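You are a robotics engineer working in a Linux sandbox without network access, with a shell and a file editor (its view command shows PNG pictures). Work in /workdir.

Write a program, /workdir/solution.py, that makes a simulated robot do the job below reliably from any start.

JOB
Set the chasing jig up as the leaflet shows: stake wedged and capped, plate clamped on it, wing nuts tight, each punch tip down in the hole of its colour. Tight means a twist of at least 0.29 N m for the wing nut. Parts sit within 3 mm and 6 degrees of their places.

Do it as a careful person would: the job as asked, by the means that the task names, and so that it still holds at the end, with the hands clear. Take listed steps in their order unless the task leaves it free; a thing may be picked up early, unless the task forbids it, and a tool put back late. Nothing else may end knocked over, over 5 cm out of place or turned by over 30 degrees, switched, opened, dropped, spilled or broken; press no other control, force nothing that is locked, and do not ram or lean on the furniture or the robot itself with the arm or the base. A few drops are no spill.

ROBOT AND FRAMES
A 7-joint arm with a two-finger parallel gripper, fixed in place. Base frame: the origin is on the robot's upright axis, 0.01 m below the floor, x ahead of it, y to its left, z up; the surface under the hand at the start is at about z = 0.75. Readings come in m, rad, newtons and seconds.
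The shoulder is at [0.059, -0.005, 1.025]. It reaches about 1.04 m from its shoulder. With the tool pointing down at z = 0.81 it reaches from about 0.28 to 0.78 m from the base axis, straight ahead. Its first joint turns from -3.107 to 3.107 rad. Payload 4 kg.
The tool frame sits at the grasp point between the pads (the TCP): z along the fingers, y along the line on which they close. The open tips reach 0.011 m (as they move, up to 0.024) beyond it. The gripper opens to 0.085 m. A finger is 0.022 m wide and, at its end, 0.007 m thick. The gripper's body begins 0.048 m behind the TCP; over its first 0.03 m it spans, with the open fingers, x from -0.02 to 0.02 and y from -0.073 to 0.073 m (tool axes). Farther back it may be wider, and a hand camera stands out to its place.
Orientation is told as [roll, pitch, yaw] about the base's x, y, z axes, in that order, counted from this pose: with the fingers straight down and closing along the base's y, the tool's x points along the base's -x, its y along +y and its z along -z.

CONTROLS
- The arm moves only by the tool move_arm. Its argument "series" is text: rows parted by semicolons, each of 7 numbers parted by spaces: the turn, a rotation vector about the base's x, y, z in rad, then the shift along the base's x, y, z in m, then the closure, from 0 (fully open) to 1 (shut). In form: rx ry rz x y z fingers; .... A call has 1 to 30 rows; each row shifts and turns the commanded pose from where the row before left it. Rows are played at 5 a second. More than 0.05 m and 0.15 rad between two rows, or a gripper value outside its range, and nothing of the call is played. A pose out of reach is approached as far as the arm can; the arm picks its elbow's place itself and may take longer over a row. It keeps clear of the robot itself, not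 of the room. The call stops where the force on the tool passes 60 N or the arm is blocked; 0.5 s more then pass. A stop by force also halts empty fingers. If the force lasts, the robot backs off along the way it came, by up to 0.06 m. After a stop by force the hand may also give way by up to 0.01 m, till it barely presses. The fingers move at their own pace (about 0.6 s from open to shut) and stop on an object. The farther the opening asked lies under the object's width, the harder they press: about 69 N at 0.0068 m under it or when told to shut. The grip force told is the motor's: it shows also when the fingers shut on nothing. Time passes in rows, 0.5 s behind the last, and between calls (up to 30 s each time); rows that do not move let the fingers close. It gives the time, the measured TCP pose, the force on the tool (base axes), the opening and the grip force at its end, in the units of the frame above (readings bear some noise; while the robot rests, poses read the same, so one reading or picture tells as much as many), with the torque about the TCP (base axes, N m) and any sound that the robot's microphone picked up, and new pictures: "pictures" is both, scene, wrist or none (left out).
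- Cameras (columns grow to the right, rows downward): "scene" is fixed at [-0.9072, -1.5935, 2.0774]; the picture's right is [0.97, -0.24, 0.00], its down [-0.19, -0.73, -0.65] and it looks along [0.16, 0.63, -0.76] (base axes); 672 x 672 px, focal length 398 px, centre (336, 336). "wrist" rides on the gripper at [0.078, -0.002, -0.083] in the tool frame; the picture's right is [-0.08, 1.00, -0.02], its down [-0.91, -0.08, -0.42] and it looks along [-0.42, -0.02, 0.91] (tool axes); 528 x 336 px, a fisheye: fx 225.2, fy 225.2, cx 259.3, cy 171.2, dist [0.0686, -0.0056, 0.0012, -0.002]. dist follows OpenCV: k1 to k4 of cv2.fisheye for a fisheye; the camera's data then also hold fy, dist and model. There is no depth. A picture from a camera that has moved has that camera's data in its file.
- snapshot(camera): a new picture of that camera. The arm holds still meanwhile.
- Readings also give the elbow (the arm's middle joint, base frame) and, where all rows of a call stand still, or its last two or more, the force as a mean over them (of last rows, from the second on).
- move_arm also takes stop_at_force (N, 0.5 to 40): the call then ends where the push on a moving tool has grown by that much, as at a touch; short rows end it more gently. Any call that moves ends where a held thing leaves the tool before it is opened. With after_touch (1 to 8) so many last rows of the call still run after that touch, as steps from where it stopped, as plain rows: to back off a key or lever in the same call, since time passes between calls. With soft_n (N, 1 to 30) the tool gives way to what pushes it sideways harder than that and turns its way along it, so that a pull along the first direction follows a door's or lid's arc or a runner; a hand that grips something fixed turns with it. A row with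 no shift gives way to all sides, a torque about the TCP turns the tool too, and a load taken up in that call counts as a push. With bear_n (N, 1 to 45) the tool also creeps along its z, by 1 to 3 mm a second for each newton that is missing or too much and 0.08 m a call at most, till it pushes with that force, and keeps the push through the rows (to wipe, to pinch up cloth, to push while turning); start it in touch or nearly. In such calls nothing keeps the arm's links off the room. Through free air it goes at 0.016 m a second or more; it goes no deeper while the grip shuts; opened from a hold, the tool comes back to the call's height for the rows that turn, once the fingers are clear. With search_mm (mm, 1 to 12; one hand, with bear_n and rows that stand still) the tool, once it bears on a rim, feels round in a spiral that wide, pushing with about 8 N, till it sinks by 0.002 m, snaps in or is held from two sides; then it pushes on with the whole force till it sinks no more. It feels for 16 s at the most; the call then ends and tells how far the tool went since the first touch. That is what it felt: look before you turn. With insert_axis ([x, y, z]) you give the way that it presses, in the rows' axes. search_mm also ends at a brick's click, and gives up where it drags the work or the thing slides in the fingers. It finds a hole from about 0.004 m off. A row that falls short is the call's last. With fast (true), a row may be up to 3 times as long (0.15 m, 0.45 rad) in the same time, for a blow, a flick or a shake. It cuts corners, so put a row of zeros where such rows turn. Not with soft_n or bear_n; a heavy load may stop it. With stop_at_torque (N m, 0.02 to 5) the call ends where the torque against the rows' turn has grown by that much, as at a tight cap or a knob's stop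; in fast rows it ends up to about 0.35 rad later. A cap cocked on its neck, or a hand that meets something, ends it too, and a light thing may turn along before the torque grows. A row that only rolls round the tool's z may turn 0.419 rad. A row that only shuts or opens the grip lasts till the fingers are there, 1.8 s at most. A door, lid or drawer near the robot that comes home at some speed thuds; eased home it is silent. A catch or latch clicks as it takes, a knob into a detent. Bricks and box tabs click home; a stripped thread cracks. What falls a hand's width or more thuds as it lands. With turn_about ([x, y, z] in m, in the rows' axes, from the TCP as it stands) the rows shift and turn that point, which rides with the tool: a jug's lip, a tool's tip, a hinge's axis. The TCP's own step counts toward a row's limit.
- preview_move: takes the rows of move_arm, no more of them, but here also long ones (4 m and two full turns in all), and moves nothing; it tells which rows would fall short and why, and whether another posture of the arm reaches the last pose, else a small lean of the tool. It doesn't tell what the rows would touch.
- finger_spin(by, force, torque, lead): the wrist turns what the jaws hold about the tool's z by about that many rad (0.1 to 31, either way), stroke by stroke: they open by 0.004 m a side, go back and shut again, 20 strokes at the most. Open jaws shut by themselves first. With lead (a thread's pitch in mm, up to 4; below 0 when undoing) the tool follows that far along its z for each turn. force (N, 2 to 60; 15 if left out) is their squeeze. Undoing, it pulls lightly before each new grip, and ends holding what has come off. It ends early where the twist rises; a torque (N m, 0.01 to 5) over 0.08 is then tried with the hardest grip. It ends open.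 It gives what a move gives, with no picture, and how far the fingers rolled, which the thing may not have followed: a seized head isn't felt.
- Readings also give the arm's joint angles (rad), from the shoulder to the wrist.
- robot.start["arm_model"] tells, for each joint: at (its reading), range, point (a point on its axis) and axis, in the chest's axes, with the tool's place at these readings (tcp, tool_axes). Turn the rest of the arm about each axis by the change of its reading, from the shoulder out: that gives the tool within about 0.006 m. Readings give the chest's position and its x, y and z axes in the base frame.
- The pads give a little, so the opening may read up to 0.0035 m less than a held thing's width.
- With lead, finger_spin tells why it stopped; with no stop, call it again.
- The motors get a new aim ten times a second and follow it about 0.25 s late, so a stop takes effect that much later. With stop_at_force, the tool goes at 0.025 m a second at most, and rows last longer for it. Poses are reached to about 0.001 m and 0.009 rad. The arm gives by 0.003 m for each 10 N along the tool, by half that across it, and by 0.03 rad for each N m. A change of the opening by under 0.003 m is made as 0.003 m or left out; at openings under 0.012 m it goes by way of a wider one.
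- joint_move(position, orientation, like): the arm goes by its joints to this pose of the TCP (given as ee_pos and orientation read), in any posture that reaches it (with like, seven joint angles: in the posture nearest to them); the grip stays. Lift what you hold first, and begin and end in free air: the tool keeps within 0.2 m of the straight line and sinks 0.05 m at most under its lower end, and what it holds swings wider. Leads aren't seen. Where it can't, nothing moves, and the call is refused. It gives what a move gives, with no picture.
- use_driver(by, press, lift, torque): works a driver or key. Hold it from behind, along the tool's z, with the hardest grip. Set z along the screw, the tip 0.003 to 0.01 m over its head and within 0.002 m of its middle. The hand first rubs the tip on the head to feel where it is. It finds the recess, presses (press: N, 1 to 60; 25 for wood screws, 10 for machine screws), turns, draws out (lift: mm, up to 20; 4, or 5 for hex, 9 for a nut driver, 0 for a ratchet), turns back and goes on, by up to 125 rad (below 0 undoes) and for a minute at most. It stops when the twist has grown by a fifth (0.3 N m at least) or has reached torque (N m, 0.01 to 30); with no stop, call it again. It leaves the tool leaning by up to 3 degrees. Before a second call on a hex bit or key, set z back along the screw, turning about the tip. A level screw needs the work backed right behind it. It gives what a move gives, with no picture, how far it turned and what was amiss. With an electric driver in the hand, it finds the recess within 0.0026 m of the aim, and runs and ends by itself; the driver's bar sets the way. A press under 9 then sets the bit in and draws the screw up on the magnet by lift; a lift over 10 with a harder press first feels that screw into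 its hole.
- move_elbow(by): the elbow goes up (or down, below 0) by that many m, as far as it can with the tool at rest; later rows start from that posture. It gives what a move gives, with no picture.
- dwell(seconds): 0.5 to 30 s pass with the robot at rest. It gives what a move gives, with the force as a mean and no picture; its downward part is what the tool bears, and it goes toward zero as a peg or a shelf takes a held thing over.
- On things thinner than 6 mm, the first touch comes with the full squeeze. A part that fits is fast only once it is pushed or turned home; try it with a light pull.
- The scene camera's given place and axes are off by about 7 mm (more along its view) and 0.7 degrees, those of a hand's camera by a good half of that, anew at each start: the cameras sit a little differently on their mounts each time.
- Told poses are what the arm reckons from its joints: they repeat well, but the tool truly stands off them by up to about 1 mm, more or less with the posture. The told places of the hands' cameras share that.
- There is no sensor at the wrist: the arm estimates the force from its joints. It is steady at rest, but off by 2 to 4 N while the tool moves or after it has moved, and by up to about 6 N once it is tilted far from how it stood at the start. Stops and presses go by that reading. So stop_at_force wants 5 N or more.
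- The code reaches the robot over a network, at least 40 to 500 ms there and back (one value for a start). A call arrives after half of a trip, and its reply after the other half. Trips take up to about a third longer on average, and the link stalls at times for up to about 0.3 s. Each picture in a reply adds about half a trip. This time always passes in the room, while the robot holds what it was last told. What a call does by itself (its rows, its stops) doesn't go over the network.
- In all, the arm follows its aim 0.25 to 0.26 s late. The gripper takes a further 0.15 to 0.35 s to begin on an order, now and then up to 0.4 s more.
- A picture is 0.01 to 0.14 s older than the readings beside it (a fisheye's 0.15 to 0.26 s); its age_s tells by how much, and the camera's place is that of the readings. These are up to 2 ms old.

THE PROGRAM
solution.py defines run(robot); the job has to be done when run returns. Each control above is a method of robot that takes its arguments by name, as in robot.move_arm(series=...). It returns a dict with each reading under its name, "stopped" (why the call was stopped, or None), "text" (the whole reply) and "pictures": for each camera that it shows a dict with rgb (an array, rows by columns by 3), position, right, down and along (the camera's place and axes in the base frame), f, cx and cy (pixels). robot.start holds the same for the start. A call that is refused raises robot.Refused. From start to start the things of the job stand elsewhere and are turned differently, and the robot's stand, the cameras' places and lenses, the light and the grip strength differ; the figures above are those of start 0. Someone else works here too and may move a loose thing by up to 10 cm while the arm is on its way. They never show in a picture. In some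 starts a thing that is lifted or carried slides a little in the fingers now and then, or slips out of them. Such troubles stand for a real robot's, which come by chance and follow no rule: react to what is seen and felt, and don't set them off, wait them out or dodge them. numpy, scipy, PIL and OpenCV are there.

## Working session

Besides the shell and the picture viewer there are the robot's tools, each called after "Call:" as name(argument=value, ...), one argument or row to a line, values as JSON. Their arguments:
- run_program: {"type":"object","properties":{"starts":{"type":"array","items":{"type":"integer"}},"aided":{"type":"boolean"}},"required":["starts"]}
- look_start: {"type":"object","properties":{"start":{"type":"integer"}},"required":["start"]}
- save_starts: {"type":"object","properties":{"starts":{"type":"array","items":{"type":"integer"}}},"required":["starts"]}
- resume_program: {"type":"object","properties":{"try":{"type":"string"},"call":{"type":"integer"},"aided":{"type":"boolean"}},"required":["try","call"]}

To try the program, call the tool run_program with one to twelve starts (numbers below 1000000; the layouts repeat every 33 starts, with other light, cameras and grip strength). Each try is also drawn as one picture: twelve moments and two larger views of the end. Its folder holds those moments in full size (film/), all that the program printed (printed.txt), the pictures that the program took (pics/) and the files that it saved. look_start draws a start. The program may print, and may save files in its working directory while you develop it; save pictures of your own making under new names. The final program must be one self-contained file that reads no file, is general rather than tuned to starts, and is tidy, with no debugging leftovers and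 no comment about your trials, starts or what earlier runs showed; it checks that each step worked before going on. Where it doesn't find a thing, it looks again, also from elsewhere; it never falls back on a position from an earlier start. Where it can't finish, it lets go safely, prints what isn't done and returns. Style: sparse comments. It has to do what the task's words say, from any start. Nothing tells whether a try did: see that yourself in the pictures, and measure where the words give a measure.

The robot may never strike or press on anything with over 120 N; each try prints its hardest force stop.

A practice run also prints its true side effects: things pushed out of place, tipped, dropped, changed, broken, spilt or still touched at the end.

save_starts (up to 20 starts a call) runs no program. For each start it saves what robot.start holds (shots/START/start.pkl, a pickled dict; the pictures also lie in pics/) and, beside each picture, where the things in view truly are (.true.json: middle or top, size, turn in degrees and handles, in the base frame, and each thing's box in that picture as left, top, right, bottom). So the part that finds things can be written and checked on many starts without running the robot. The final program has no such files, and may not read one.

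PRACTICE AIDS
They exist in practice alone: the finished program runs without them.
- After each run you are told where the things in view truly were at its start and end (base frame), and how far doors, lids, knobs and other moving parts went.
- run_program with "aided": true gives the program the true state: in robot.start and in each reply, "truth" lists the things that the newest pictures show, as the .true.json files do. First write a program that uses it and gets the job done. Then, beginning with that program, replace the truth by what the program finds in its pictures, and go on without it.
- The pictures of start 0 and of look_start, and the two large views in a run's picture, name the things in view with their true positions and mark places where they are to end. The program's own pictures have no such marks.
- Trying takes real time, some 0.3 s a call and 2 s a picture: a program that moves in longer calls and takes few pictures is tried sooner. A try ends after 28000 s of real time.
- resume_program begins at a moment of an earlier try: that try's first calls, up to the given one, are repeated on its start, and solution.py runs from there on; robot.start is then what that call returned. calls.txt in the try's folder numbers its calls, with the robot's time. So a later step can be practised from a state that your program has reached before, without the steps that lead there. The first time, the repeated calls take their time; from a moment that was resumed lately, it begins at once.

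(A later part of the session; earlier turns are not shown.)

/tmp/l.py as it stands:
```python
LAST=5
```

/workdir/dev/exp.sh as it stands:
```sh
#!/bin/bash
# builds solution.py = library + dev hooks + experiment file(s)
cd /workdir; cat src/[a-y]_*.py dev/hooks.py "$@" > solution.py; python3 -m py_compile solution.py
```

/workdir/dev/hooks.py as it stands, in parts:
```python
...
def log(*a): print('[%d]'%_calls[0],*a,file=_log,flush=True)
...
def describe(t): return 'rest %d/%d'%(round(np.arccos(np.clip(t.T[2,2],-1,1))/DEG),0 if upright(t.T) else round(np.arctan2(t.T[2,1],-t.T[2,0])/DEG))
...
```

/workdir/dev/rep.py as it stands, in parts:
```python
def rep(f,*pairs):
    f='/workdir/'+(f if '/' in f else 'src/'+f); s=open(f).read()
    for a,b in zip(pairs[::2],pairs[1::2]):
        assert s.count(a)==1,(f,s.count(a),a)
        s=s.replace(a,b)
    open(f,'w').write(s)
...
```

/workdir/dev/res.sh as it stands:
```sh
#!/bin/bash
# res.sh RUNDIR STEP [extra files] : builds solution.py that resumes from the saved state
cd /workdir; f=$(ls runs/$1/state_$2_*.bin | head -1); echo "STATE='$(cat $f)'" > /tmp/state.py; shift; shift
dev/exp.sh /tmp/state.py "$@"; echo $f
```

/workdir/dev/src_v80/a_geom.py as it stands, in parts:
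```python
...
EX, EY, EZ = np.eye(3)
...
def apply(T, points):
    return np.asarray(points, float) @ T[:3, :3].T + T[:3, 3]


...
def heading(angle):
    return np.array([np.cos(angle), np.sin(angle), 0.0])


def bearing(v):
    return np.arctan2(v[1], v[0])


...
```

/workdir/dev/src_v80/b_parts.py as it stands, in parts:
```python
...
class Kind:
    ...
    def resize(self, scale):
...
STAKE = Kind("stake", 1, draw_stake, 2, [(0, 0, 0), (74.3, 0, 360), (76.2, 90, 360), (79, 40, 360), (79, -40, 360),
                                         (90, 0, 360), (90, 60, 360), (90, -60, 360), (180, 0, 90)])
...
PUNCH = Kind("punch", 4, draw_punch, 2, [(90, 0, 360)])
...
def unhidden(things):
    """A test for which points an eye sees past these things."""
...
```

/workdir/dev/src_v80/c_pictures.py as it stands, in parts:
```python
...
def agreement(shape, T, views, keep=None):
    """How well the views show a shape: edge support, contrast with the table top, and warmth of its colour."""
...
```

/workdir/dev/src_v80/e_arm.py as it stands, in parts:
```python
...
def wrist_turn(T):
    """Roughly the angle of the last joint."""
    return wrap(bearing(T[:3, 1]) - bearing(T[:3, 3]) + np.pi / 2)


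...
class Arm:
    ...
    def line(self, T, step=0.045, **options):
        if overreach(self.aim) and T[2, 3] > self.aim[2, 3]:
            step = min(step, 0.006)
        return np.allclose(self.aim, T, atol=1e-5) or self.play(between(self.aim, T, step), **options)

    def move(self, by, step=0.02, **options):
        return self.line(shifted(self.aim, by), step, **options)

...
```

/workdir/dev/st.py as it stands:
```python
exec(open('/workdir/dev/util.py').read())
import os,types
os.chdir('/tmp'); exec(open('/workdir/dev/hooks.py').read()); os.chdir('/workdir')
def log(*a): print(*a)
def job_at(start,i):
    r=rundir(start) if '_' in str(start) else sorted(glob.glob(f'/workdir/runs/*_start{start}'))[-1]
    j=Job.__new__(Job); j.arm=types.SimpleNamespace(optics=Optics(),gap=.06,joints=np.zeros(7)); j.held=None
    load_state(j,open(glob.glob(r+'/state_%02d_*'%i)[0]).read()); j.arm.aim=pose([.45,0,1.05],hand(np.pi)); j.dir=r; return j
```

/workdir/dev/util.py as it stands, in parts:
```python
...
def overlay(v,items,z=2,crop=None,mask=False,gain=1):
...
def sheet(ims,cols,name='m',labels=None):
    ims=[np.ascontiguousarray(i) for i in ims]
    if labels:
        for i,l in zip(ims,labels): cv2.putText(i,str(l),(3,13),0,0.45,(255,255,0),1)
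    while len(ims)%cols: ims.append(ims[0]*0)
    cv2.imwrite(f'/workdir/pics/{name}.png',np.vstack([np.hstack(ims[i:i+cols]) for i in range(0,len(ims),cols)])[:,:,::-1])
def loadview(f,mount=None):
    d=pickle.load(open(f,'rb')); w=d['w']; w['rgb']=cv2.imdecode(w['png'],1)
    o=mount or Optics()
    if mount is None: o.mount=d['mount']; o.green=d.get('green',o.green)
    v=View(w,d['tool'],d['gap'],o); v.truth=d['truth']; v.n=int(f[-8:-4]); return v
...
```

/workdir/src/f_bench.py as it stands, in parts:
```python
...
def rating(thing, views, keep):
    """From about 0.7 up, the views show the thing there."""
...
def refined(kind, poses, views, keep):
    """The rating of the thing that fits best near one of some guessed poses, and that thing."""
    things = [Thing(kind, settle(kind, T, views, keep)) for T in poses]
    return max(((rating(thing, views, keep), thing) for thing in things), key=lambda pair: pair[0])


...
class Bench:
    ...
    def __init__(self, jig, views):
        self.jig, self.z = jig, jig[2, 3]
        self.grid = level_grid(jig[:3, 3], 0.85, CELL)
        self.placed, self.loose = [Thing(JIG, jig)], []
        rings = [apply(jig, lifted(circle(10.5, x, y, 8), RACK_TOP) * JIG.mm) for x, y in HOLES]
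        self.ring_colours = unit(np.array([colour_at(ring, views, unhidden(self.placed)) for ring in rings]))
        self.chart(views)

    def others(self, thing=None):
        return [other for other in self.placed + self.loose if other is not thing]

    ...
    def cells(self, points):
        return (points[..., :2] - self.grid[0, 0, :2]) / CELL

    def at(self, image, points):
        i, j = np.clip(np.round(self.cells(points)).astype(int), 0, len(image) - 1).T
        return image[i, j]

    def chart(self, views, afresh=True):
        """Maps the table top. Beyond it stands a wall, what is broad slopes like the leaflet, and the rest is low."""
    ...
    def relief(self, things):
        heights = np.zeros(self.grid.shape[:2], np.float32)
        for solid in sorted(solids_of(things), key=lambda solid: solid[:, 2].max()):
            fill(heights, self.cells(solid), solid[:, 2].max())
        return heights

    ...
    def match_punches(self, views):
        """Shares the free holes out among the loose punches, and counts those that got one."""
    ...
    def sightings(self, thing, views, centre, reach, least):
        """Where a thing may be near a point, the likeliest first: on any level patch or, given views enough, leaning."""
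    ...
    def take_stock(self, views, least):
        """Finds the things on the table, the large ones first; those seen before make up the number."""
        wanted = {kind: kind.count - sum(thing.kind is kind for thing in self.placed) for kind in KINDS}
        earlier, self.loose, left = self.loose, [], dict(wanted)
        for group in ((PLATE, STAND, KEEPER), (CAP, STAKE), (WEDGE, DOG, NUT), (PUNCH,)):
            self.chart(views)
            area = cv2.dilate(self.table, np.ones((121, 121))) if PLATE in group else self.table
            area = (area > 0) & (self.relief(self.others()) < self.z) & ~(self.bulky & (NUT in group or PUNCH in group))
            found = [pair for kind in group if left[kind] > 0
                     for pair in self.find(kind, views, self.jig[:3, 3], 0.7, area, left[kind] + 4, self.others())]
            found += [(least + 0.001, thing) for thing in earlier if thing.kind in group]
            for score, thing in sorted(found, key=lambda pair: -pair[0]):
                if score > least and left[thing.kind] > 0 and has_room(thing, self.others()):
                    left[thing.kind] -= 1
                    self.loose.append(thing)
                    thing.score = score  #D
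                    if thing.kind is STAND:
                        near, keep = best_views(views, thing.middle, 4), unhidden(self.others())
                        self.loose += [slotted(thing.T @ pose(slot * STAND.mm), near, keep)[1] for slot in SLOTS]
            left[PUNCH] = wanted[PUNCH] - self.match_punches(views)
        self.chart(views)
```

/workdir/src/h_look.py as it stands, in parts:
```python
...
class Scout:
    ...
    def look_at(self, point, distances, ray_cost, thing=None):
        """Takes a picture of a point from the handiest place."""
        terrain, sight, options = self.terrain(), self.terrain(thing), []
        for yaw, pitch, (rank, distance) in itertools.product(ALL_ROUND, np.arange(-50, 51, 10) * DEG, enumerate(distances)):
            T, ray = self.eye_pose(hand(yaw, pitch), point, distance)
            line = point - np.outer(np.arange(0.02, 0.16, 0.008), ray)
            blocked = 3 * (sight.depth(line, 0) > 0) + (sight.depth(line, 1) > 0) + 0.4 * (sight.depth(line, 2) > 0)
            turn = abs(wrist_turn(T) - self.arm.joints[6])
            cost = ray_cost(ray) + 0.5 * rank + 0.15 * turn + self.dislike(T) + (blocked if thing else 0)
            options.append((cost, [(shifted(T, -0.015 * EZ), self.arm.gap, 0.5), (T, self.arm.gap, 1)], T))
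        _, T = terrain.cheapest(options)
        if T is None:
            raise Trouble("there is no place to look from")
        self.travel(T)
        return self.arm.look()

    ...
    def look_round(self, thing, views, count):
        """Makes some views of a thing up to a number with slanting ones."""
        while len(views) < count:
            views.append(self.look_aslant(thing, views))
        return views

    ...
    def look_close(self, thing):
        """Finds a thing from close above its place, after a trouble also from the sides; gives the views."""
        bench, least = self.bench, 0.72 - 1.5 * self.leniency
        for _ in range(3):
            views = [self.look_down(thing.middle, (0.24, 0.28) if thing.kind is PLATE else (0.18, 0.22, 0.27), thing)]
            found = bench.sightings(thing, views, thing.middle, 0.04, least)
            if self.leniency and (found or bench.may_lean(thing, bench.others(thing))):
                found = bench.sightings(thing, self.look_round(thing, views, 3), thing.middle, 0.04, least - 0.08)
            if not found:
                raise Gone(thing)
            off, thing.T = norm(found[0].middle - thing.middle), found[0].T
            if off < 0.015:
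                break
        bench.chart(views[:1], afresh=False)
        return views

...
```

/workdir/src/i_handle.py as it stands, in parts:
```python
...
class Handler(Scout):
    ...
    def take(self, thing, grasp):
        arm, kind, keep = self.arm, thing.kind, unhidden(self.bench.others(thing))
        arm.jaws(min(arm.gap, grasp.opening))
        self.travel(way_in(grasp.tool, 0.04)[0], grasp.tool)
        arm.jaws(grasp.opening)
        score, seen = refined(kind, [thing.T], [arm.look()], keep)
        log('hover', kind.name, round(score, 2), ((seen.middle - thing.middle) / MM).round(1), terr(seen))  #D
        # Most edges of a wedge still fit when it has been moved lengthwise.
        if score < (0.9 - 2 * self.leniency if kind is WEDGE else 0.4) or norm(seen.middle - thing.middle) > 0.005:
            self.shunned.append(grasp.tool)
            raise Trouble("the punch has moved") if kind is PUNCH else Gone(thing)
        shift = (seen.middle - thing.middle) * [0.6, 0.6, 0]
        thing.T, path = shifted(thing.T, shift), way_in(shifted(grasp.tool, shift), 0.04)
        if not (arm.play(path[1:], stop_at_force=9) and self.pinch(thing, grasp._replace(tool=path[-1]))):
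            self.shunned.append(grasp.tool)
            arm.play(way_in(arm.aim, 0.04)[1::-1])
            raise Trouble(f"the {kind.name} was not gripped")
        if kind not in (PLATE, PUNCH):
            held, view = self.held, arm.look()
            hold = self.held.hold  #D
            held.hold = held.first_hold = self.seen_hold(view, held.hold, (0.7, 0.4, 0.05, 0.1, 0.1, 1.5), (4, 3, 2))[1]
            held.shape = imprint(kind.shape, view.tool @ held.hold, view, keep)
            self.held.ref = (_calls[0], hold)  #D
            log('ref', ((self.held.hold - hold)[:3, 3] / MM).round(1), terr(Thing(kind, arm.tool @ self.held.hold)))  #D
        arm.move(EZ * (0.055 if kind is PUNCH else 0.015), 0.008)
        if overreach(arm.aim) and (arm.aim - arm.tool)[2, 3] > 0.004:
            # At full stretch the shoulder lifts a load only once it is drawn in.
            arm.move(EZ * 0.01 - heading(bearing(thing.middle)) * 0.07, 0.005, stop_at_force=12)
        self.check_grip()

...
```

```bash
cd /workdir && cat > /tmp/t.py <<'E'
exec(open('/workdir/dev/st.py').read())
j=job_at('91_3104',2); b=j.bench
st=[t for t in b.loose if t.kind is STAKE][0]
print(st.middle)
V={n:loadview(j.dir+'/v%04d.pkl'%n) for n in (36,38,40,42,44,48,52,54,56,59,62,64,66,68,70,72,74)}
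print([t for t in V[36].truth if 'steel' in t['name']])
def pic():
    h=np.maximum(b.clutter,b.relief(b.others()))-b.z
    im=cv2.applyColorMap(np.clip(h*700,0,255).astype(np.uint8),cv2.COLORMAP_TURBO)[...,::-1].copy()
    for p in apply(st.T,STAKE.hull):
        i,k=b.cells(p).astype(int); im[i,k]=255
    i,k=b.cells(st.middle).astype(int)
    return cv2.resize(im[i-120:i+120,k-120:k+120],None,fx=2,fy=2,interpolation=0)
ims=[pic()]
s=b.sightings(st,[V[36]],st.middle,0.16,0.5); print([(describe(t),t.middle) for t in s])
s=b.sightings(st,[V[38]],st.middle,0.16,0.5); print([(describe(t),t.middle) for t in s])
st.T=[t for t in s if abs(t.T[2,2])<0.5][0].T
for n in (36,38,42,44,48,52,54,56): print(n, rating(st,[V[n]],unhidden(b.others(st))))
ims.append(pic())
b.chart([V[n] for n in (59,62,64,66,68,70,72,74)]); ims.append(pic())
sheet(ims,3)
E
python3 /tmp/t.py
```

```text
[0.7388 0.5113 0.7695]
[{'name': 'round steel stake', 'centre': [0.789, 0.416, 0.755], 'size': [0.048, 0.048, 0.074], 'yaw': -147.0, 'tilt': 81, 'foot_top_z': [0.717, 0.793]}]
sighted stake 0.16 0.87 rest 74/0 16 
[('rest 74/0', array([0.6224, 0.5037, 0.7686])), ('rest 79/-41', array([0.6217, 0.4997, 0.7709])), ('rest 74/-10', array([0.6321, 0.4733, 0.7686])), ('rest 76/92', array([0.6318, 0.4724, 0.7693])), ('rest 79/-49', array([0.6263, 0.4802, 0.7709])), ('rest 79/39', array([0.6297, 0.4841, 0.7709])), ('rest 76/76', array([0.6215, 0.5095, 0.7693])), ('rest 79/23', array([0.6215, 0.4974, 0.7709]))]
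sighted stake 0.16 0.9 rest 0/0 16 
[('rest 0/0', array([0.6429, 0.4837, 0.7856])), ('rest 74/27', array([0.7881, 0.4145, 0.7526])), ('rest 79/-45', array([0.7854, 0.4148, 0.7548])), ('rest 90/-58', array([0.7877, 0.4126, 0.7571]))]
36 0.5242020453197705
38 0.6529720128432062
42 0.28024334798507977
44 0.4359595223142752
48 0.20242134851539023
52 0.44826890862953245
54 0.6157975816081386
56 0.2830793685128566
```

View /workdir/pics/m.png

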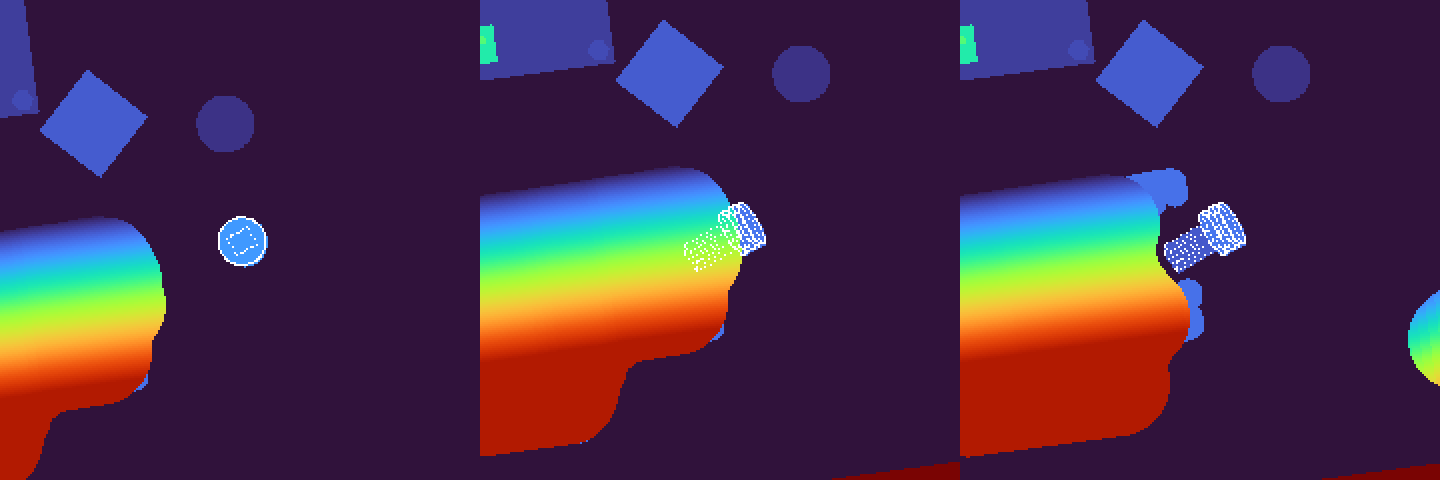

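```bash
cd /workdir && cp -r src dev/src_v91 && cat > /tmp/e.py <<'E'
exec(open('/workdir/dev/rep.py').read())
rep('f_bench.py',
"""        self.chart(views)

    def others(self""","""        self.chart(views)
        self.first_clutter = np.zeros_like(self.clutter)

    def others(self""",
"""            left[PUNCH] = wanted[PUNCH] - self.match_punches(views)
        self.chart(views)
""","""            left[PUNCH] = wanted[PUNCH] - self.match_punches(views)
        self.chart(views)
        if not earlier:
            self.first_clutter = self.clutter
""")
rep('h_look.py',
"""            turn = abs(wrist_turn(T) - self.arm.joints[6])
""","""            blocked += 8 * np.mean(self.bench.at(self.bench.first_clutter, line) > line[:, 2])
            turn = abs(wrist_turn(T) - self.arm.joints[6])
""")
rep('i_handle.py',
"""        arm.move(EZ * (0.055 if kind is PUNCH else 0.015), 0.008)
        if overreach""","""        self.lift(thing)

    def lift(self, thing):
        \"\"\"Raises a gripped thing; what reaches in under the leaflet is drawn out first.\"\"\"
        arm, bench, hull = self.arm, self.bench, apply(thing.T, thing.kind.hull)
        under = hull[bench.at(bench.first_clutter, hull) > bench.z + 0.06]
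        if len(under):
            out = heading(bearing(arm.tool[:3, 3] - under.mean(axis=0)))
            log('draw out', out, np.ptp(under @ out))  #D
            arm.move(EZ * 0.004 + out * (np.ptp(under @ out) + 0.025), 0.005, stop_at_force=12)
        arm.move(EZ * (0.055 if thing.kind is PUNCH else 0.015), 0.008)
        if overreach""")
E
python3 /tmp/e.py; echo "LAST=3" > /tmp/l.py; dev/res.sh 091_start3104 02 /tmp/l.py; grep -c Refused runs/091_start3104/log.txt; grep -n "LAST" dev/hooks.py
```

```text
runs/091_start3104/state_02_33.bin
0
74:LAST=99
76:    return steps[:LAST][load_state(job,STATE) if STATE else 0:]
```

Call:
resume_program(
  try="091_start3104",
  call=33,
  aided=true,
)

```text
start 3104: the program crashed; ended at 81 s after 1 calls; force stops 0; side effects: none; picture: runs/092_start3104/film.png
truly, at the start (base frame, m): round steel stake middle [0.74, 0.512, 0.771], turned -143.0 degrees; pale wedge middle [0.407, 0.619, 0.743], turned -53.0 degrees; leather cap middle [0.621, 0.495, 0.742], turned -31.0 degrees; fish scale plate middle [0.386, 0.42, 0.742], turned -163.0 degrees; clamp dog middle [0.328, 0.125, 0.738], turned -61.0 degrees; clamp dog middle [0.72, -0.015, 0.738], turned 45.0 degrees; clamp dog middle [0.412, -0.055, 0.738], turned -162.0 degrees; red banded punch middle [0.556, -0.128, 0.786], turned 15.0 degrees; yellow banded punch middle [0.602, -0.199, 0.786], turned -47.0 degrees; green banded punch middle [0.579, -0.163, 0.786], turned -105.0 degrees; blue banded punch middle [0.533, -0.092, 0.786], turned -106.0 degrees; wing nut middle [0.576, -0.303, 0.741], turned -147.0 degrees; wing nut middle [0.501, -0.223, 0.741], turned 107.0 degrees; wing nut middle [0.756, -0.128, 0.741], turned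 -105.0 degrees; punch stand middle [0.567, -0.145, 0.758], turned -57.0 degrees
truly, at the end (base frame, m): round steel stake middle [0.74, 0.512, 0.771], turned -143.0 degrees; pale wedge middle [0.407, 0.619, 0.743], turned -53.0 degrees; leather cap middle [0.621, 0.495, 0.742], turned -31.0 degrees; fish scale plate middle [0.386, 0.42, 0.742], turned -163.0 degrees; clamp dog middle [0.328, 0.125, 0.738], turned -61.0 degrees; clamp dog middle [0.72, -0.015, 0.738], turned 45.0 degrees; clamp dog middle [0.412, -0.055, 0.738], turned -162.0 degrees; red banded punch middle [0.556, -0.128, 0.786], turned 15.0 degrees; yellow banded punch middle [0.602, -0.199, 0.786], turned -47.0 degrees; green banded punch middle [0.579, -0.163, 0.786], turned -105.0 degrees; blue banded punch middle [0.533, -0.092, 0.786], turned -106.0 degrees; wing nut middle [0.576, -0.303, 0.741], turned -147.0 degrees; wing nut middle [0.501, -0.223, 0.741], turned 107.0 degrees; wing nut middle [0.756, -0.128, 0.741], turned -105.0 degrees; punch stand middle [0.567, -0.145, 0.758], turned -57.0 degrees
Stopped because 'Bench' object has no attribute 'first_clutter'. Not done: set the stake.
Traceback (most recent call last):
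  File "solution.py", line 2100, in run
    dev_end(job)  #D
    ~~~~~~~^^^^^
  File "solution.py", line 2186, in dev_end
    job.arm.jaws(OPEN); job.look_down(apply(job.bench.jig,[0,-.03,.1]),(.3,))
                        ~~~~~~~~~~~~~^^^^^^^^^^^^^^^^^^^^^^^^^^^^^^^^^^^^^^^^
  File "solution.py", line 1440, in look_down
    return self.look_at(point, distances, lambda ray: 8 * (1 + ray[2]), thing)
           ~~~~~~~~~~~~^^^^^^^^^^^^^^^^^^^^^^^^^^^^^^^^^^^^^^^^^^^^^^^^^^^^^^^
  File "solution.py", line 1429, in look_at
    blocked += 8 * np.mean(self.bench.at(self.bench.first_clutter, line) > line[:, 2])
                                         ^^^^^^^^^^^^^^^^^^^^^^^^
AttributeError: 'Bench' object has no attribute 'first_clutter'
```

```bash
cd /workdir && sed -n 50,95p dev/hooks.py
```

```text
        views=[({k:x for k,x in vars(v).items() if k in('told','tool','gap','focal','centre','lens','n')},cv2.imencode('.jpg',v.rgb.astype(np.uint8))[1]) for v in job.views])
    open('state_%02d_%d.bin'%(i,_calls[0]),'wb').write(base64.b64encode(zlib.compress(pickle.dumps(d))))
def load_state(job,text):
    d=pickle.loads(zlib.decompress(base64.b64decode(text))); K={k.name:k for k in KINDS}
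    for k in KINDS: k.resize(d['s'])
    def th(L):
        out=[Thing(K[n],v['T']) for n,v in L]
        for t,(n,v) in zip(out,L): vars(t).update(v)
        return out
    vars(job.arm.optics).update(d['optics']); job.arm.closure=d['closure']; vars(job).update(d['job'])
    job.bench=Bench.__new__(Bench); job.bench.grid=level_grid(d['bench']['jig'][:3,3],0.85,CELL); vars(job.bench).update(d['bench']); job.bench.placed=th(d['placed']); job.bench.loose=th(d['loose']); job.views=[]
    for a,j in d['views']:
        v=View.__new__(View); vars(v).update(a); v.rgb=cv2.imdecode(j,1).astype(np.float32); v.optics=job.arm.optics; job.views.append(v)
    if 'ring_colours' in d['job']:
        job.bench.ring_colours=unit(np.array(d['job']['ring_colours']))
        for t in job.bench.loose:
            if t.kind is PUNCH: t.hole=job.bench.hole_for(t,job.views)
    if 'odd' not in d['bench']: job.bench.chart(job.views)
    return d['i']
STATE=None

def keep_case(job,view):
    h=job.held
    pickle.dump(dict(s=JIG.mm/MM,kind=h.thing.kind.name,hold=h.hold,ref=getattr(h,'ref',None),n=view.n,others=[(t.kind.name,t.T) for t in job.bench.others(h.thing)]),open('c%04d.pkl'%view.n,'wb'))
LAST=99
def dev_begin(job,steps):
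    return steps[:LAST][load_state(job,STATE) if STATE else 0:]
def dev_step(job,steps):
    i=[n for n,_ in job.steps()].index(steps[0][0])
    if i==1: log('jig',job.bench.jig[:3,3],yaw_of(job.bench.jig)/DEG,JIG.mm/MM)
    if i>1: save_state(job,i)
    log('=====',i,steps[0][0],'t',job.arm.reply['time'],'cpu',round(time.process_time()))
def dev_end(job):
    log('===== end t',job.arm.reply['time'])
    if _truth[0] and job.bench:
        with contextlib.suppress(Trouble):
            job.arm.jaws(OPEN); job.look_down(apply(job.bench.jig,[0,-.03,.1]),(.3,))
        for t in job.bench.placed[1:]: log('END',t.kind.name,terr(t))
```

```bash
cd /workdir && sed -i "s/^    return d\['i'\]/    if 'first_clutter' not in d['bench']: job.bench.first_clutter=job.bench.clutter\n    return d['i']/" dev/hooks.py && dev/res.sh 091_start3104 02 /tmp/l.py
```

```text
runs/091_start3104/state_02_33.bin
```

Call:
resume_program(
  try="091_start3104",
  call=33,
  aided=true,
)

```text
start 3104: the program ran to its end; ended at 1790 s after 424 calls; force stops 0; side effects: none; picture: runs/093_start3104/film.png
truly, at the start (base frame, m): round steel stake middle [0.74, 0.512, 0.771], turned -143.0 degrees; pale wedge middle [0.407, 0.619, 0.743], turned -53.0 degrees; leather cap middle [0.621, 0.495, 0.742], turned -31.0 degrees; fish scale plate middle [0.386, 0.42, 0.742], turned -163.0 degrees; clamp dog middle [0.328, 0.125, 0.738], turned -61.0 degrees; clamp dog middle [0.72, -0.015, 0.738], turned 45.0 degrees; clamp dog middle [0.412, -0.055, 0.738], turned -162.0 degrees; red banded punch middle [0.556, -0.128, 0.786], turned 15.0 degrees; yellow banded punch middle [0.602, -0.199, 0.786], turned -47.0 degrees; green banded punch middle [0.579, -0.163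, 0.786], turned -105.0 degrees; blue banded punch middle [0.533, -0.092, 0.786], turned -106.0 degrees; wing nut middle [0.576, -0.303, 0.741], turned -147.0 degrees; wing nut middle [0.501, -0.223, 0.741], turned 107.0 degrees; wing nut middle [0.756, -0.128, 0.741], turned -105.0 degrees; punch stand middle [0.567, -0.145, 0.758], turned -57.0 degrees
truly, at the end (base frame, m): round steel stake middle [0.789, 0.416, 0.755], turned -147.0 degrees; pale wedge middle [0.407, 0.619, 0.743], turned -53.0 degrees; leather cap middle [0.621, 0.495, 0.742], turned -31.0 degrees; fish scale plate middle [0.386, 0.42, 0.742], turned -163.0 degrees; clamp dog middle [0.328, 0.125, 0.738], turned -61.0 degrees; clamp dog middle [0.72, -0.015, 0.738], turned 45.0 degrees; clamp dog middle [0.412, -0.055, 0.738], turned -162.0 degrees; red banded punch middle [0.556, -0.128, 0.786], turned 15.0 degrees; yellow banded punch middle [0.602, -0.199, 0.786], turned -47.0 degrees; green banded punch middle [0.579, -0.163, 0.786], turned -105.0 degrees; blue banded punch middle [0.533, -0.092, 0.786], turned -106.0 degrees; wing nut middle [0.576, -0.303, 0.741], turned -147.0 degrees; wing nut middle [0.501, -0.223, 0.741], turned 107.0 degrees; wing nut middle [0.756, -0.128, 0.741], turned -105.0 degrees; stake keeper middle [0.621, 0.362, 0.753], turned -38.0 degrees; leaflet middle [0.829, 0.216, 0.858], turned -82.0 degrees
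Stopped because the stake is not where it was. Not done: set the stake.
```

```bash
cd /workdir && grep -v propped runs/093_start3104/log.txt | cut -c1-200
```

```text
[0] ===== 2 set the stake t 79.4 cpu 1
[3] TROUBLE the stake is not where it was
[5] sighted stake 0.16 0.73 rest 0/0 16 | err [-149.4   71.4   30.6] yaw -34.9 tilt 81 
[20] sighted stake 0.16 0.66 rest 74/26 -4 | err [-0.7 -1.1 -2.4] yaw -2.6 tilt 81 
[22] sighted stake 0.16 0.68 rest 81/27 -2 | err [-1.  -0.6 -2.1] yaw -5.4 tilt 81 
[24] sighted stake 0.16 0.67 rest 80/28 0 | err [-1.7 -0.2 -0.3] yaw -5.4 tilt 81 
[40] stock [('keeper', np.float64(1.24)), ('plate', np.float64(1.2)), ('punch stand', np.float64(1.17)), ('punch', np.int64(1)), ('punch', np.int64(2)), ('punch', np.int64(0)), ('punch', np.int64(3)),
[43] TROUBLE the stake is not where it was
[45] sighted stake 0.16 0.78 rest 0/0 16 | err [-153.1   81.5   30.6] yaw -33.3 tilt 81 
[49] sighted stake 0.16 0.6 rest 79/40 0 | err [-1.9  1.4 -0.2] yaw -3.7 tilt 81 
[60] sighted stake 0.16 0.68 rest 80/36 0 | err [-1.7  0.5 -0.2] yaw -4.6 tilt 81 
[62] sighted stake 0.16 0.6 rest 80/27 0 | err [-1.4  0.2 -0.3] yaw -5.0 tilt 81 
[79] stock [('plate', np.float64(1.23)), ('keeper', np.float64(1.18)), ('punch stand', np.float64(1.17)), ('punch', np.int64(1)), ('punch', np.int64(2)), ('punch', np.int64(0)), ('punch', np.int64(3))
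[83] TROUBLE the stake is not where it was
[109] stock [('plate', np.float64(1.22)), ('punch stand', np.float64(1.15)), ('punch', None), ('punch', np.int64(2)), ('punch', np.int64(0)), ('punch', np.int64(3)), ('keeper', np.float64(1.1)), ('cap
[126] stock [('plate', np.float64(1.24)), ('punch stand', np.float64(1.2)), ('punch', np.int64(1)), ('punch', np.int64(2)), ('punch', np.int64(0)), ('punch', np.int64(3)), ('keeper', np.float64(1.07))
[130] TROUBLE the stake is not where it was
[155] stock [('plate', np.float64(1.3)), ('keeper', np.float64(1.23)), ('punch stand', np.float64(1.15)), ('punch', np.int64(1)), ('punch', np.int64(2)), ('punch', np.int64(0)), ('punch', np.int64(3))
[158] TROUBLE the stake is not where it was
[185] stock [('plate', np.float64(1.33)), ('keeper', np.float64(1.24)), ('punch stand', np.float64(1.03)), ('punch', np.int64(1)), ('punch', np.int64(2)), ('punch', np.int64(0)), ('punch', np.int64(3)
[189] TROUBLE the stake is not where it was
[193] sighted stake 0.16 0.51 rest 74/6 -1 | err [-475.7  310.1   -2.5] yaw -17.2 tilt 81 
[195] sighted stake 0.04 0.56 rest 0/0 0 
[224] stock [('plate', np.float64(1.28)), ('punch stand', np.float64(1.19)), ('punch', None), ('punch', np.int64(2)), ('punch', np.int64(0)), ('punch', np.int64(3)), ('keeper', np.float64(1.19)), ('ca
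[241] stock [('plate', np.float64(1.26)), ('punch stand', np.float64(1.22)), ('punch', np.int64(1)), ('punch', np.int64(2)), ('punch', np.int64(0)), ('punch', np.int64(3)), ('keeper', np.float64(1.08)
[244] TROUBLE the stake is not where it was
[246] sighted stake 0.16 0.83 rest 180/0 18 
[248] sighted stake 0.04 0.52 rest 79/-30 19 | err [-338.6   27.7   17.9] yaw -22.5 tilt 81 
[280] stock [('plate', np.float64(1.3)), ('keeper', np.float64(1.25)), ('punch stand', np.float64(1.16)), ('punch', np.int64(1)), ('punch', np.int64(2)), ('punch', np.int64(0)), ('punch', np.int64(3))
[284] TROUBLE the stake is not where it was
[286] sighted stake 0.16 0.66 rest 0/0 0 | err [-144.9   42.2   14.5] yaw -31.7 tilt 81 
[288] sighted stake 0.04 0.58 rest 90/-5 16 | err [-169.5   51.2   18.2] yaw -44.3 tilt 81 
[296] sighted stake 0.04 0.43 rest 180/0 16 | err [-166.7   72.5   30.6] yaw -6.8 tilt 81 
[300] sighted stake 0.04 0.49 rest 0/0 16 | err [-174.7   74.3   30.6] yaw -32.5 tilt 81 
[308] sighted stake 0.04 0.56 rest 90/-62 37 | err [-143.7  -39.5   39.6] yaw 9.7 tilt 81 
[314] sighted stake 0.04 0.4 rest 90/-61 37 | err [-143.3  -40.7   39.6] yaw 8.2 tilt 81 
[316] sighted stake 0.04 0.5 rest 79/-38 38 | err [-149.8  -36.2   37.3] yaw 36.1 tilt 81 
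[334] sighted stake 0.04 0.52 rest 90/-64 37 | err [-146.   -36.5   39.6] yaw 9.4 tilt 81 
[340] sighted stake 0.04 0.43 rest 90/-60 37 | err [-146.9  -35.    39.5] yaw 10.9 tilt 81 
[342] sighted stake 0.04 0.48 rest 90/-64 37 | err [-148.2  -34.9   39.6] yaw 10.7 tilt 81 
[346] TROUBLE the stake is not where it was
[348] sighted stake 0.16 0.58 rest 90/-67 0 | err [ 0.2 -3.4  2.1] yaw -5.8 tilt 81 
[362] sighted stake 0.04 0.63 rest 0/0 16 | err [-164.4   68.8   30.6] yaw -33.8 tilt 81 
[372] sighted stake 0.04 0.58 rest 79/28 38 | err [-145.8  -34.2   37.3] yaw 14.1 tilt 81 
[382] sighted stake 0.16 0.63 rest 0/0 16 | err [-151.6   61.8   30.6] yaw -27.1 tilt 81 
[384] sighted stake 0.04 0.48 rest 0/0 16 | err [-157.7   74.7   30.6] yaw -32.8 tilt 81 
[391] sighted stake 0.16 0.58 rest 0/0 16 | err [-152.3   62.7   30.6] yaw -12.1 tilt 81 
[393] sighted stake 0.16 0.58 rest 0/0 16 | err [-152.3   62.7   30.6] yaw -12.1 tilt 81 
[409] stock [('plate', np.float64(1.25)), ('keeper', np.float64(1.17)), ('punch stand', np.float64(0.98)), ('punch', np.int64(1)), ('punch', np.int64(2)), ('punch', np.int64(0)), ('punch', np.int64(3)
[412] sighted stake 0.04 0.59 rest 0/0 0 
[420] TROUBLE the stake is not where it was
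[420] Traceback (most recent call last):
  File "solution.py", line 1498, in inspect
    views = self.look_round(thing, [], 3) if on_end else self.look_close(thing)
                                                         ~~~~~~~~~~~~~~~^^^^^^^
  File "solution.py", line 1485, in look_close
    raise Gone(thing)
<run_path>.Gone: the stake is not where it was

[421] ===== end t 1784.3
```

```bash
cd /workdir && grep -n "def agreement" -A28 src/d_see.py; grep -n "def unhidden" -A22 src/*.py | cut -d- -f3-; cat > /tmp/t.py <<'E'
exec(open('/workdir/dev/st.py').read())
j=job_at('91_3104',2); b=j.bench
st=[t for t in b.loose if t.kind is STAKE][0]
s=b.sightings(st,[loadview(j.dir+'/v0038.pkl')],st.middle,0.16,0.5)
st.T=[t for t in s if abs(t.T[2,2])<0.5][0].T
V=[loadview(f) for f in sorted(glob.glob('runs/093_start3104/v*.pkl'))]
V=[v for v in V if v.n<25 or 41<v.n<62]
ims=[]
for v in V:
    k=unhidden(b.others(st)); sc,t=refined(STAKE,[st.T],[v],k)
    print(v.n, round(sc,2), agreement(STAKE.shape,t.T,[v],k))
    ims.append(overlay(v,[(STAKE.shape,t.T,1)],2,(t.middle,70),gain=1.5))
sheet(ims,6,labels=[v.n for v in V])
E
python3 /tmp/t.py
```

```text
src/b_parts.py:146:def unhidden(things):
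    """A test for which points an eye sees past these things."""
    def keep(points, eye):
        seen = np.ones(len(points), bool)
        for thing in things:
            back = inv(thing.T)
            seen &= ~thing.kind.shape.hides(apply(back, points), apply(back, eye))
        return seen
    return keep
sighted stake 0.16 0.9 rest 0/0 16 
3 0.6 (np.float64(0.481306213215552), np.float32(0.22752412), array([0.158 , 0.0127]))
5 0.66 (np.float64(0.5105825299907296), np.float32(0.3010463), array([0.1647, 0.018 ]))
7 0.65 (np.float64(0.5250931216295999), np.float32(0.2553496), array([0.1646, 0.0067]))
10 0.6 (np.float64(0.4703259761341739), np.float32(0.2570782), array([0.1612, 0.0012]))
14 0.2 (np.float64(0.08911727420115927), np.float32(0.21514301), array([0.1774, 0.0345]))
18 0.52 (np.float64(0.42208370646665894), np.float32(0.19043265), array([ 0.1383, -0.0092]))
20 1.01 (np.float64(0.6981625781020222), np.float32(0.6159985), array([-0.0426, -0.0761]))
22 0.67 (np.float64(0.5360203578515682), np.float32(0.26142338), array([0.1589, 0.0096]))
24 0.42 (np.float64(0.22624226706189418), np.float32(0.39186516), array([0.1764, 0.0248]))
43 0.59 (np.float64(0.5083174692326403), np.float32(0.17152056), array([0.162 , 0.0197]))
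45 0.61 (np.float64(0.5067962646362273), np.float32(0.21430568), array([0.1695, 0.0136]))
47 0.72 (np.float64(0.6051543449729047), np.float32(0.23494844), array([ 0.137 , -0.0152]))
49 0.5 (np.float64(0.4563352862582466), np.float32(0.078435495), array([0.1754, 0.0318]))
51 0.59 (np.float64(0.47945222553232086), np.float32(0.2310338), array([ 0.1677, -0.0105]))
54 0.39 (np.float64(0.27508013879325294), np.float32(0.23979309), array([0.1648, 0.0543]))
57 0.58 (np.float64(0.43659388899091656), np.float32(0.28053948), array([ 0.1641, -0.0124]))
60 0.7 (np.float64(0.5532277662263319), np.float32(0.2905309), array([0.1583, 0.0148]))
```

View /workdir/pics/m.png

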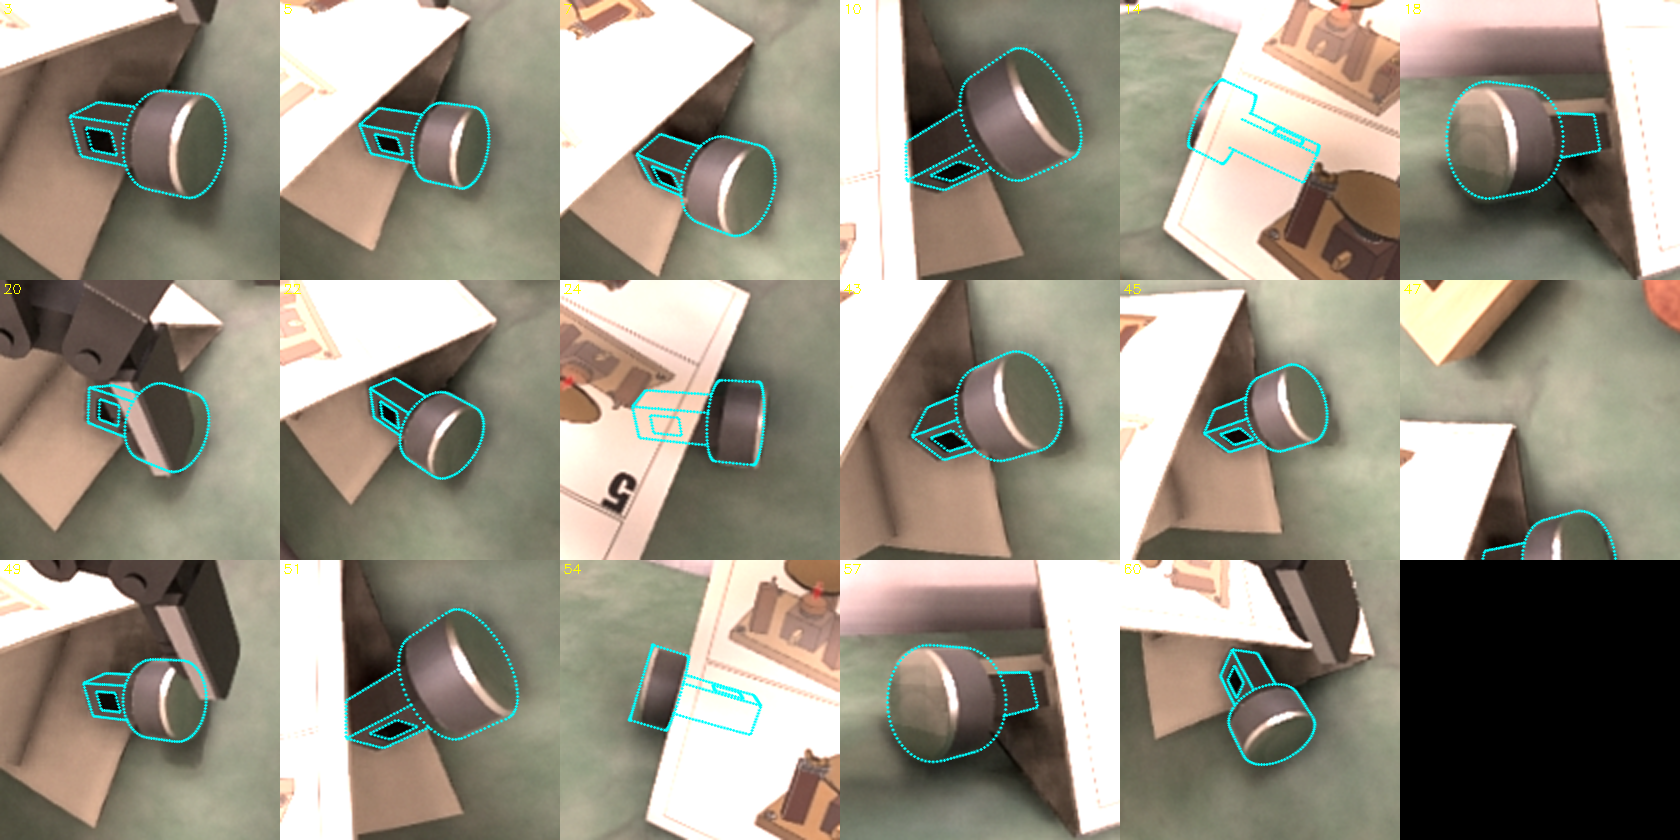

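```bash
cd /workdir && cat > /tmp/e.py <<'E'
exec(open('/workdir/dev/rep.py').read())
rep('h_look.py',
"""            blocked += 8 * np.mean(self.bench.at(self.bench.first_clutter, line) > line[:, 2])
""","",
"""                found = bench.sightings(thing, self.look_round(thing, views, 3), thing.middle, 0.04, least - 0.08)
""","""                # One of the slanting views may be blocked by something that is not mapped.
                guess, keep = (found + [thing])[0], unhidden(bench.others(thing))
                slanting = self.look_round(thing, views, 4)[1:]
                views.remove(min(slanting, key=lambda view: refined(guess.kind, [guess.T], [view], keep)[0]))
                found = bench.sightings(thing, views, thing.middle, 0.04, least - 0.08)
""")
E
python3 /tmp/e.py; grep -n "first_clutter" src/*.py; echo "LAST=3" > /tmp/l.py; dev/res.sh 091_start3104 02 /tmp/l.py
```

```text
src/f_bench.py:90:        self.first_clutter = np.zeros_like(self.clutter)
src/f_bench.py:214:            self.first_clutter = self.clutter
src/i_handle.py:163:        under = hull[bench.at(bench.first_clutter, hull) > bench.z + 0.06]
runs/091_start3104/state_02_33.bin
```

Call:
resume_program(
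  try="091_start3104",
  call=33,
  aided=true,
)

```text
start 3104: the program ran to its end; ended at 903 s after 220 calls; force stops 0; side effects: none; picture: runs/094_start3104/film.png
truly, at the start (base frame, m): round steel stake middle [0.74, 0.512, 0.771], turned -143.0 degrees; pale wedge middle [0.407, 0.619, 0.743], turned -53.0 degrees; leather cap middle [0.621, 0.495, 0.742], turned -31.0 degrees; fish scale plate middle [0.386, 0.42, 0.742], turned -163.0 degrees; clamp dog middle [0.328, 0.125, 0.738], turned -61.0 degrees; clamp dog middle [0.72, -0.015, 0.738], turned 45.0 degrees; clamp dog middle [0.412, -0.055, 0.738], turned -162.0 degrees; red banded punch middle [0.556, -0.128, 0.786], turned 15.0 degrees; yellow banded punch middle [0.602, -0.199, 0.786], turned -47.0 degrees; green banded punch middle [0.579, -0.163, 0.786], turned -105.0 degrees; blue banded punch middle [0.533, -0.092, 0.786], turned -106.0 degrees; wing nut middle [0.576, -0.303, 0.741], turned -147.0 degrees; wing nut middle [0.501, -0.223, 0.741], turned 107.0 degrees; wing nut middle [0.756, -0.128, 0.741], turned -105.0 degrees; punch stand middle [0.567, -0.145, 0.758], turned -57.0 degrees
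truly, at the end (base frame, m): round steel stake middle [0.494, 0.162, 0.802], turned 98.0 degrees; pale wedge middle [0.407, 0.619, 0.743], turned -53.0 degrees; leather cap middle [0.621, 0.495, 0.742], turned -31.0 degrees; fish scale plate middle [0.386, 0.42, 0.742], turned -163.0 degrees; clamp dog middle [0.328, 0.125, 0.738], turned -61.0 degrees; clamp dog middle [0.72, -0.015, 0.738], turned 45.0 degrees; clamp dog middle [0.412, -0.055, 0.738], turned -162.0 degrees; red banded punch middle [0.556, -0.128, 0.786], turned 15.0 degrees; yellow banded punch middle [0.602, -0.199, 0.786], turned -47.0 degrees; green banded punch middle [0.579, -0.163, 0.786], turned -105.0 degrees; blue banded punch middle [0.533, -0.092, 0.786], turned -106.0 degrees; wing nut middle [0.576, -0.303, 0.741], turned -147.0 degrees; wing nut middle [0.501, -0.223, 0.741], turned 107.0 degrees; wing nut middle [0.756, -0.128, 0.741], turned -105.0 degrees; stake keeper middle [0.621, 0.362, 0.753], turned -38.0 degrees; leaflet middle [0.84, 0.219, 0.858], turned -85.0 degrees
The chasing jig is set up.
```

```bash
cd /workdir && grep -v propped $(ls -d runs/*_start3104 | tail -1)/log.txt | cut -c1-160
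```

```text
[0] ===== 2 set the stake t 79.4 cpu 1
[3] TROUBLE the stake is not where it was
[5] sighted stake 0.16 0.81 rest 0/0 16 | err [-149.8   72.    30.6] yaw -35.5 tilt 81 
[22] sighted stake 0.16 0.71 rest 80/27 0 | err [-1.7  0.1 -0.3] yaw -5.0 tilt 81 
[24] sighted stake 0.16 0.73 rest 80/27 0 | err [-1.9 -0.  -0.4] yaw -4.9 tilt 81 
[26] sighted stake 0.16 0.6 rest 80/27 0 | err [-1.5 -0.1 -0.4] yaw -5.1 tilt 81 
[44] stock [('keeper', np.float64(1.25)), ('punch stand', np.float64(1.17)), ('punch', np.int64(1)), ('punch', np.int64(2)), ('punch', np.int64(0)), ('punch', n
[47] TROUBLE the stake is not where it was
[49] sighted stake 0.16 0.8 rest 0/0 16 | err [-153.2   81.2   30.6] yaw -33.9 tilt 81 
[53] sighted stake 0.16 0.64 rest 79/38 0 | err [-1.8  0.7 -0.2] yaw -3.9 tilt 81 
[65] sighted stake 0.04 0.59 rest 80/27 0 | err [-1.2 -0.4 -0.5] yaw -4.6 tilt 81 
[67] TROUBLE the stake is not where it was
[93] stock [('plate', np.float64(1.2)), ('punch stand', np.float64(1.14)), ('punch', np.int64(1)), ('punch', np.int64(2)), ('punch', np.int64(0)), ('punch', np.
[110] stock [('plate', np.float64(1.24)), ('keeper', np.float64(1.19)), ('punch stand', np.float64(1.17)), ('punch', np.int64(1)), ('punch', np.int64(2)), ('pun
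[114] TROUBLE the stake is not where it was
[118] sighted stake 0.16 0.56 rest 79/62 16 | err [-150.2   61.    15.9] yaw -42.7 tilt 81 
[120] sighted stake 0.04 0.68 rest 0/0 16 | err [-161.    64.6   30.6] yaw -33.1 tilt 81 
[150] stock [('plate', np.float64(1.26)), ('punch stand', np.float64(1.21)), ('punch', np.int64(1)), ('punch', np.int64(2)), ('punch', np.int64(0)), ('punch', n
[154] sighted stake 0.04 0.63 rest 90/15 0 | err [-0.6 -3.6  2.1] yaw -6.2 tilt 81 
[160] sighted stake 0.04 0.58 rest 90/11 0 | err [-0.8 -4.2  2.1] yaw -7.1 tilt 81 
[160]   alike 
[160]   slant rest 90/10 | err [-0.9 -4.2  2.1] yaw -7.1 tilt 81 
[160] plan stake inf
[160]   detour righted 20.01
[163] hover stake 0.47 [-0.6  1.2  0. ] | err [-1.5 -3.   2.1] yaw -9.3 tilt 81 
[166] gripped stake 0.5 69.3 lean 26
[167] ref [1.1 1.2 0.4] | err [-2.  -1.4  2.3] yaw -6.3 tilt 82 
[167] draw out [-0.4709  0.8822  0.    ] 0.06239424565729698
[177] reseat stake 0.7 0.88 [ 3.  -2.2 -0.7] [ 0.1  6.8 -0. ] | err [-3.8  1.4 -1.5] yaw -17.0 tilt 8  gap 0.5
[178] set down 1.0
[184] sighted stake 0.04 1.3 rest 0/0 0 | err [-1.3 -0.1 -1.5] yaw -16.6 tilt 0 
[194] sighted stake 0.04 1.17 rest 0/0 0 | err [-1.   0.1 -1.5] yaw -0.2 tilt 0 
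[194]   alike 
[194]   slant rest 0/0 | err [-1.   0.2 -1.6] yaw 0.0 tilt 0 
[194] plan stake 0.03
[200] hover stake 1.08 [ 0.4 -0.6 -0. ] | err [-0.6 -0.5 -1.6] yaw 0.3 tilt 0 
[202] gripped stake 0.2 69.7 lean 0
[203] ref [ 0.2 -0.4  0. ] | err [-0.5 -0.4 -1.4] yaw -0.1 tilt 0 
[211] reseat stake 1.66 1.66 [-0.3 -0.2 -0.3] [-0.1  0.2  0. ] | err [-0.3 -0.3 -0.9] yaw -0.3 tilt 0  gap 0.2
[211] jig shift [-0.2 -0.3 -0. ] 0.88
[213] pressed 0.3 [0.1 0.5 0.3] [-0.7  2.5  0.7]
[216] confirm stake 0.68 [-0.2  0.3 -0. ] | err [-0.5 -0.7 -0.9] yaw -0.4 tilt 0 
[217] ===== end t 898.7
[220] END stake | err [-0.5 -0.7 -0.9] yaw -0.4 tilt 0 
```

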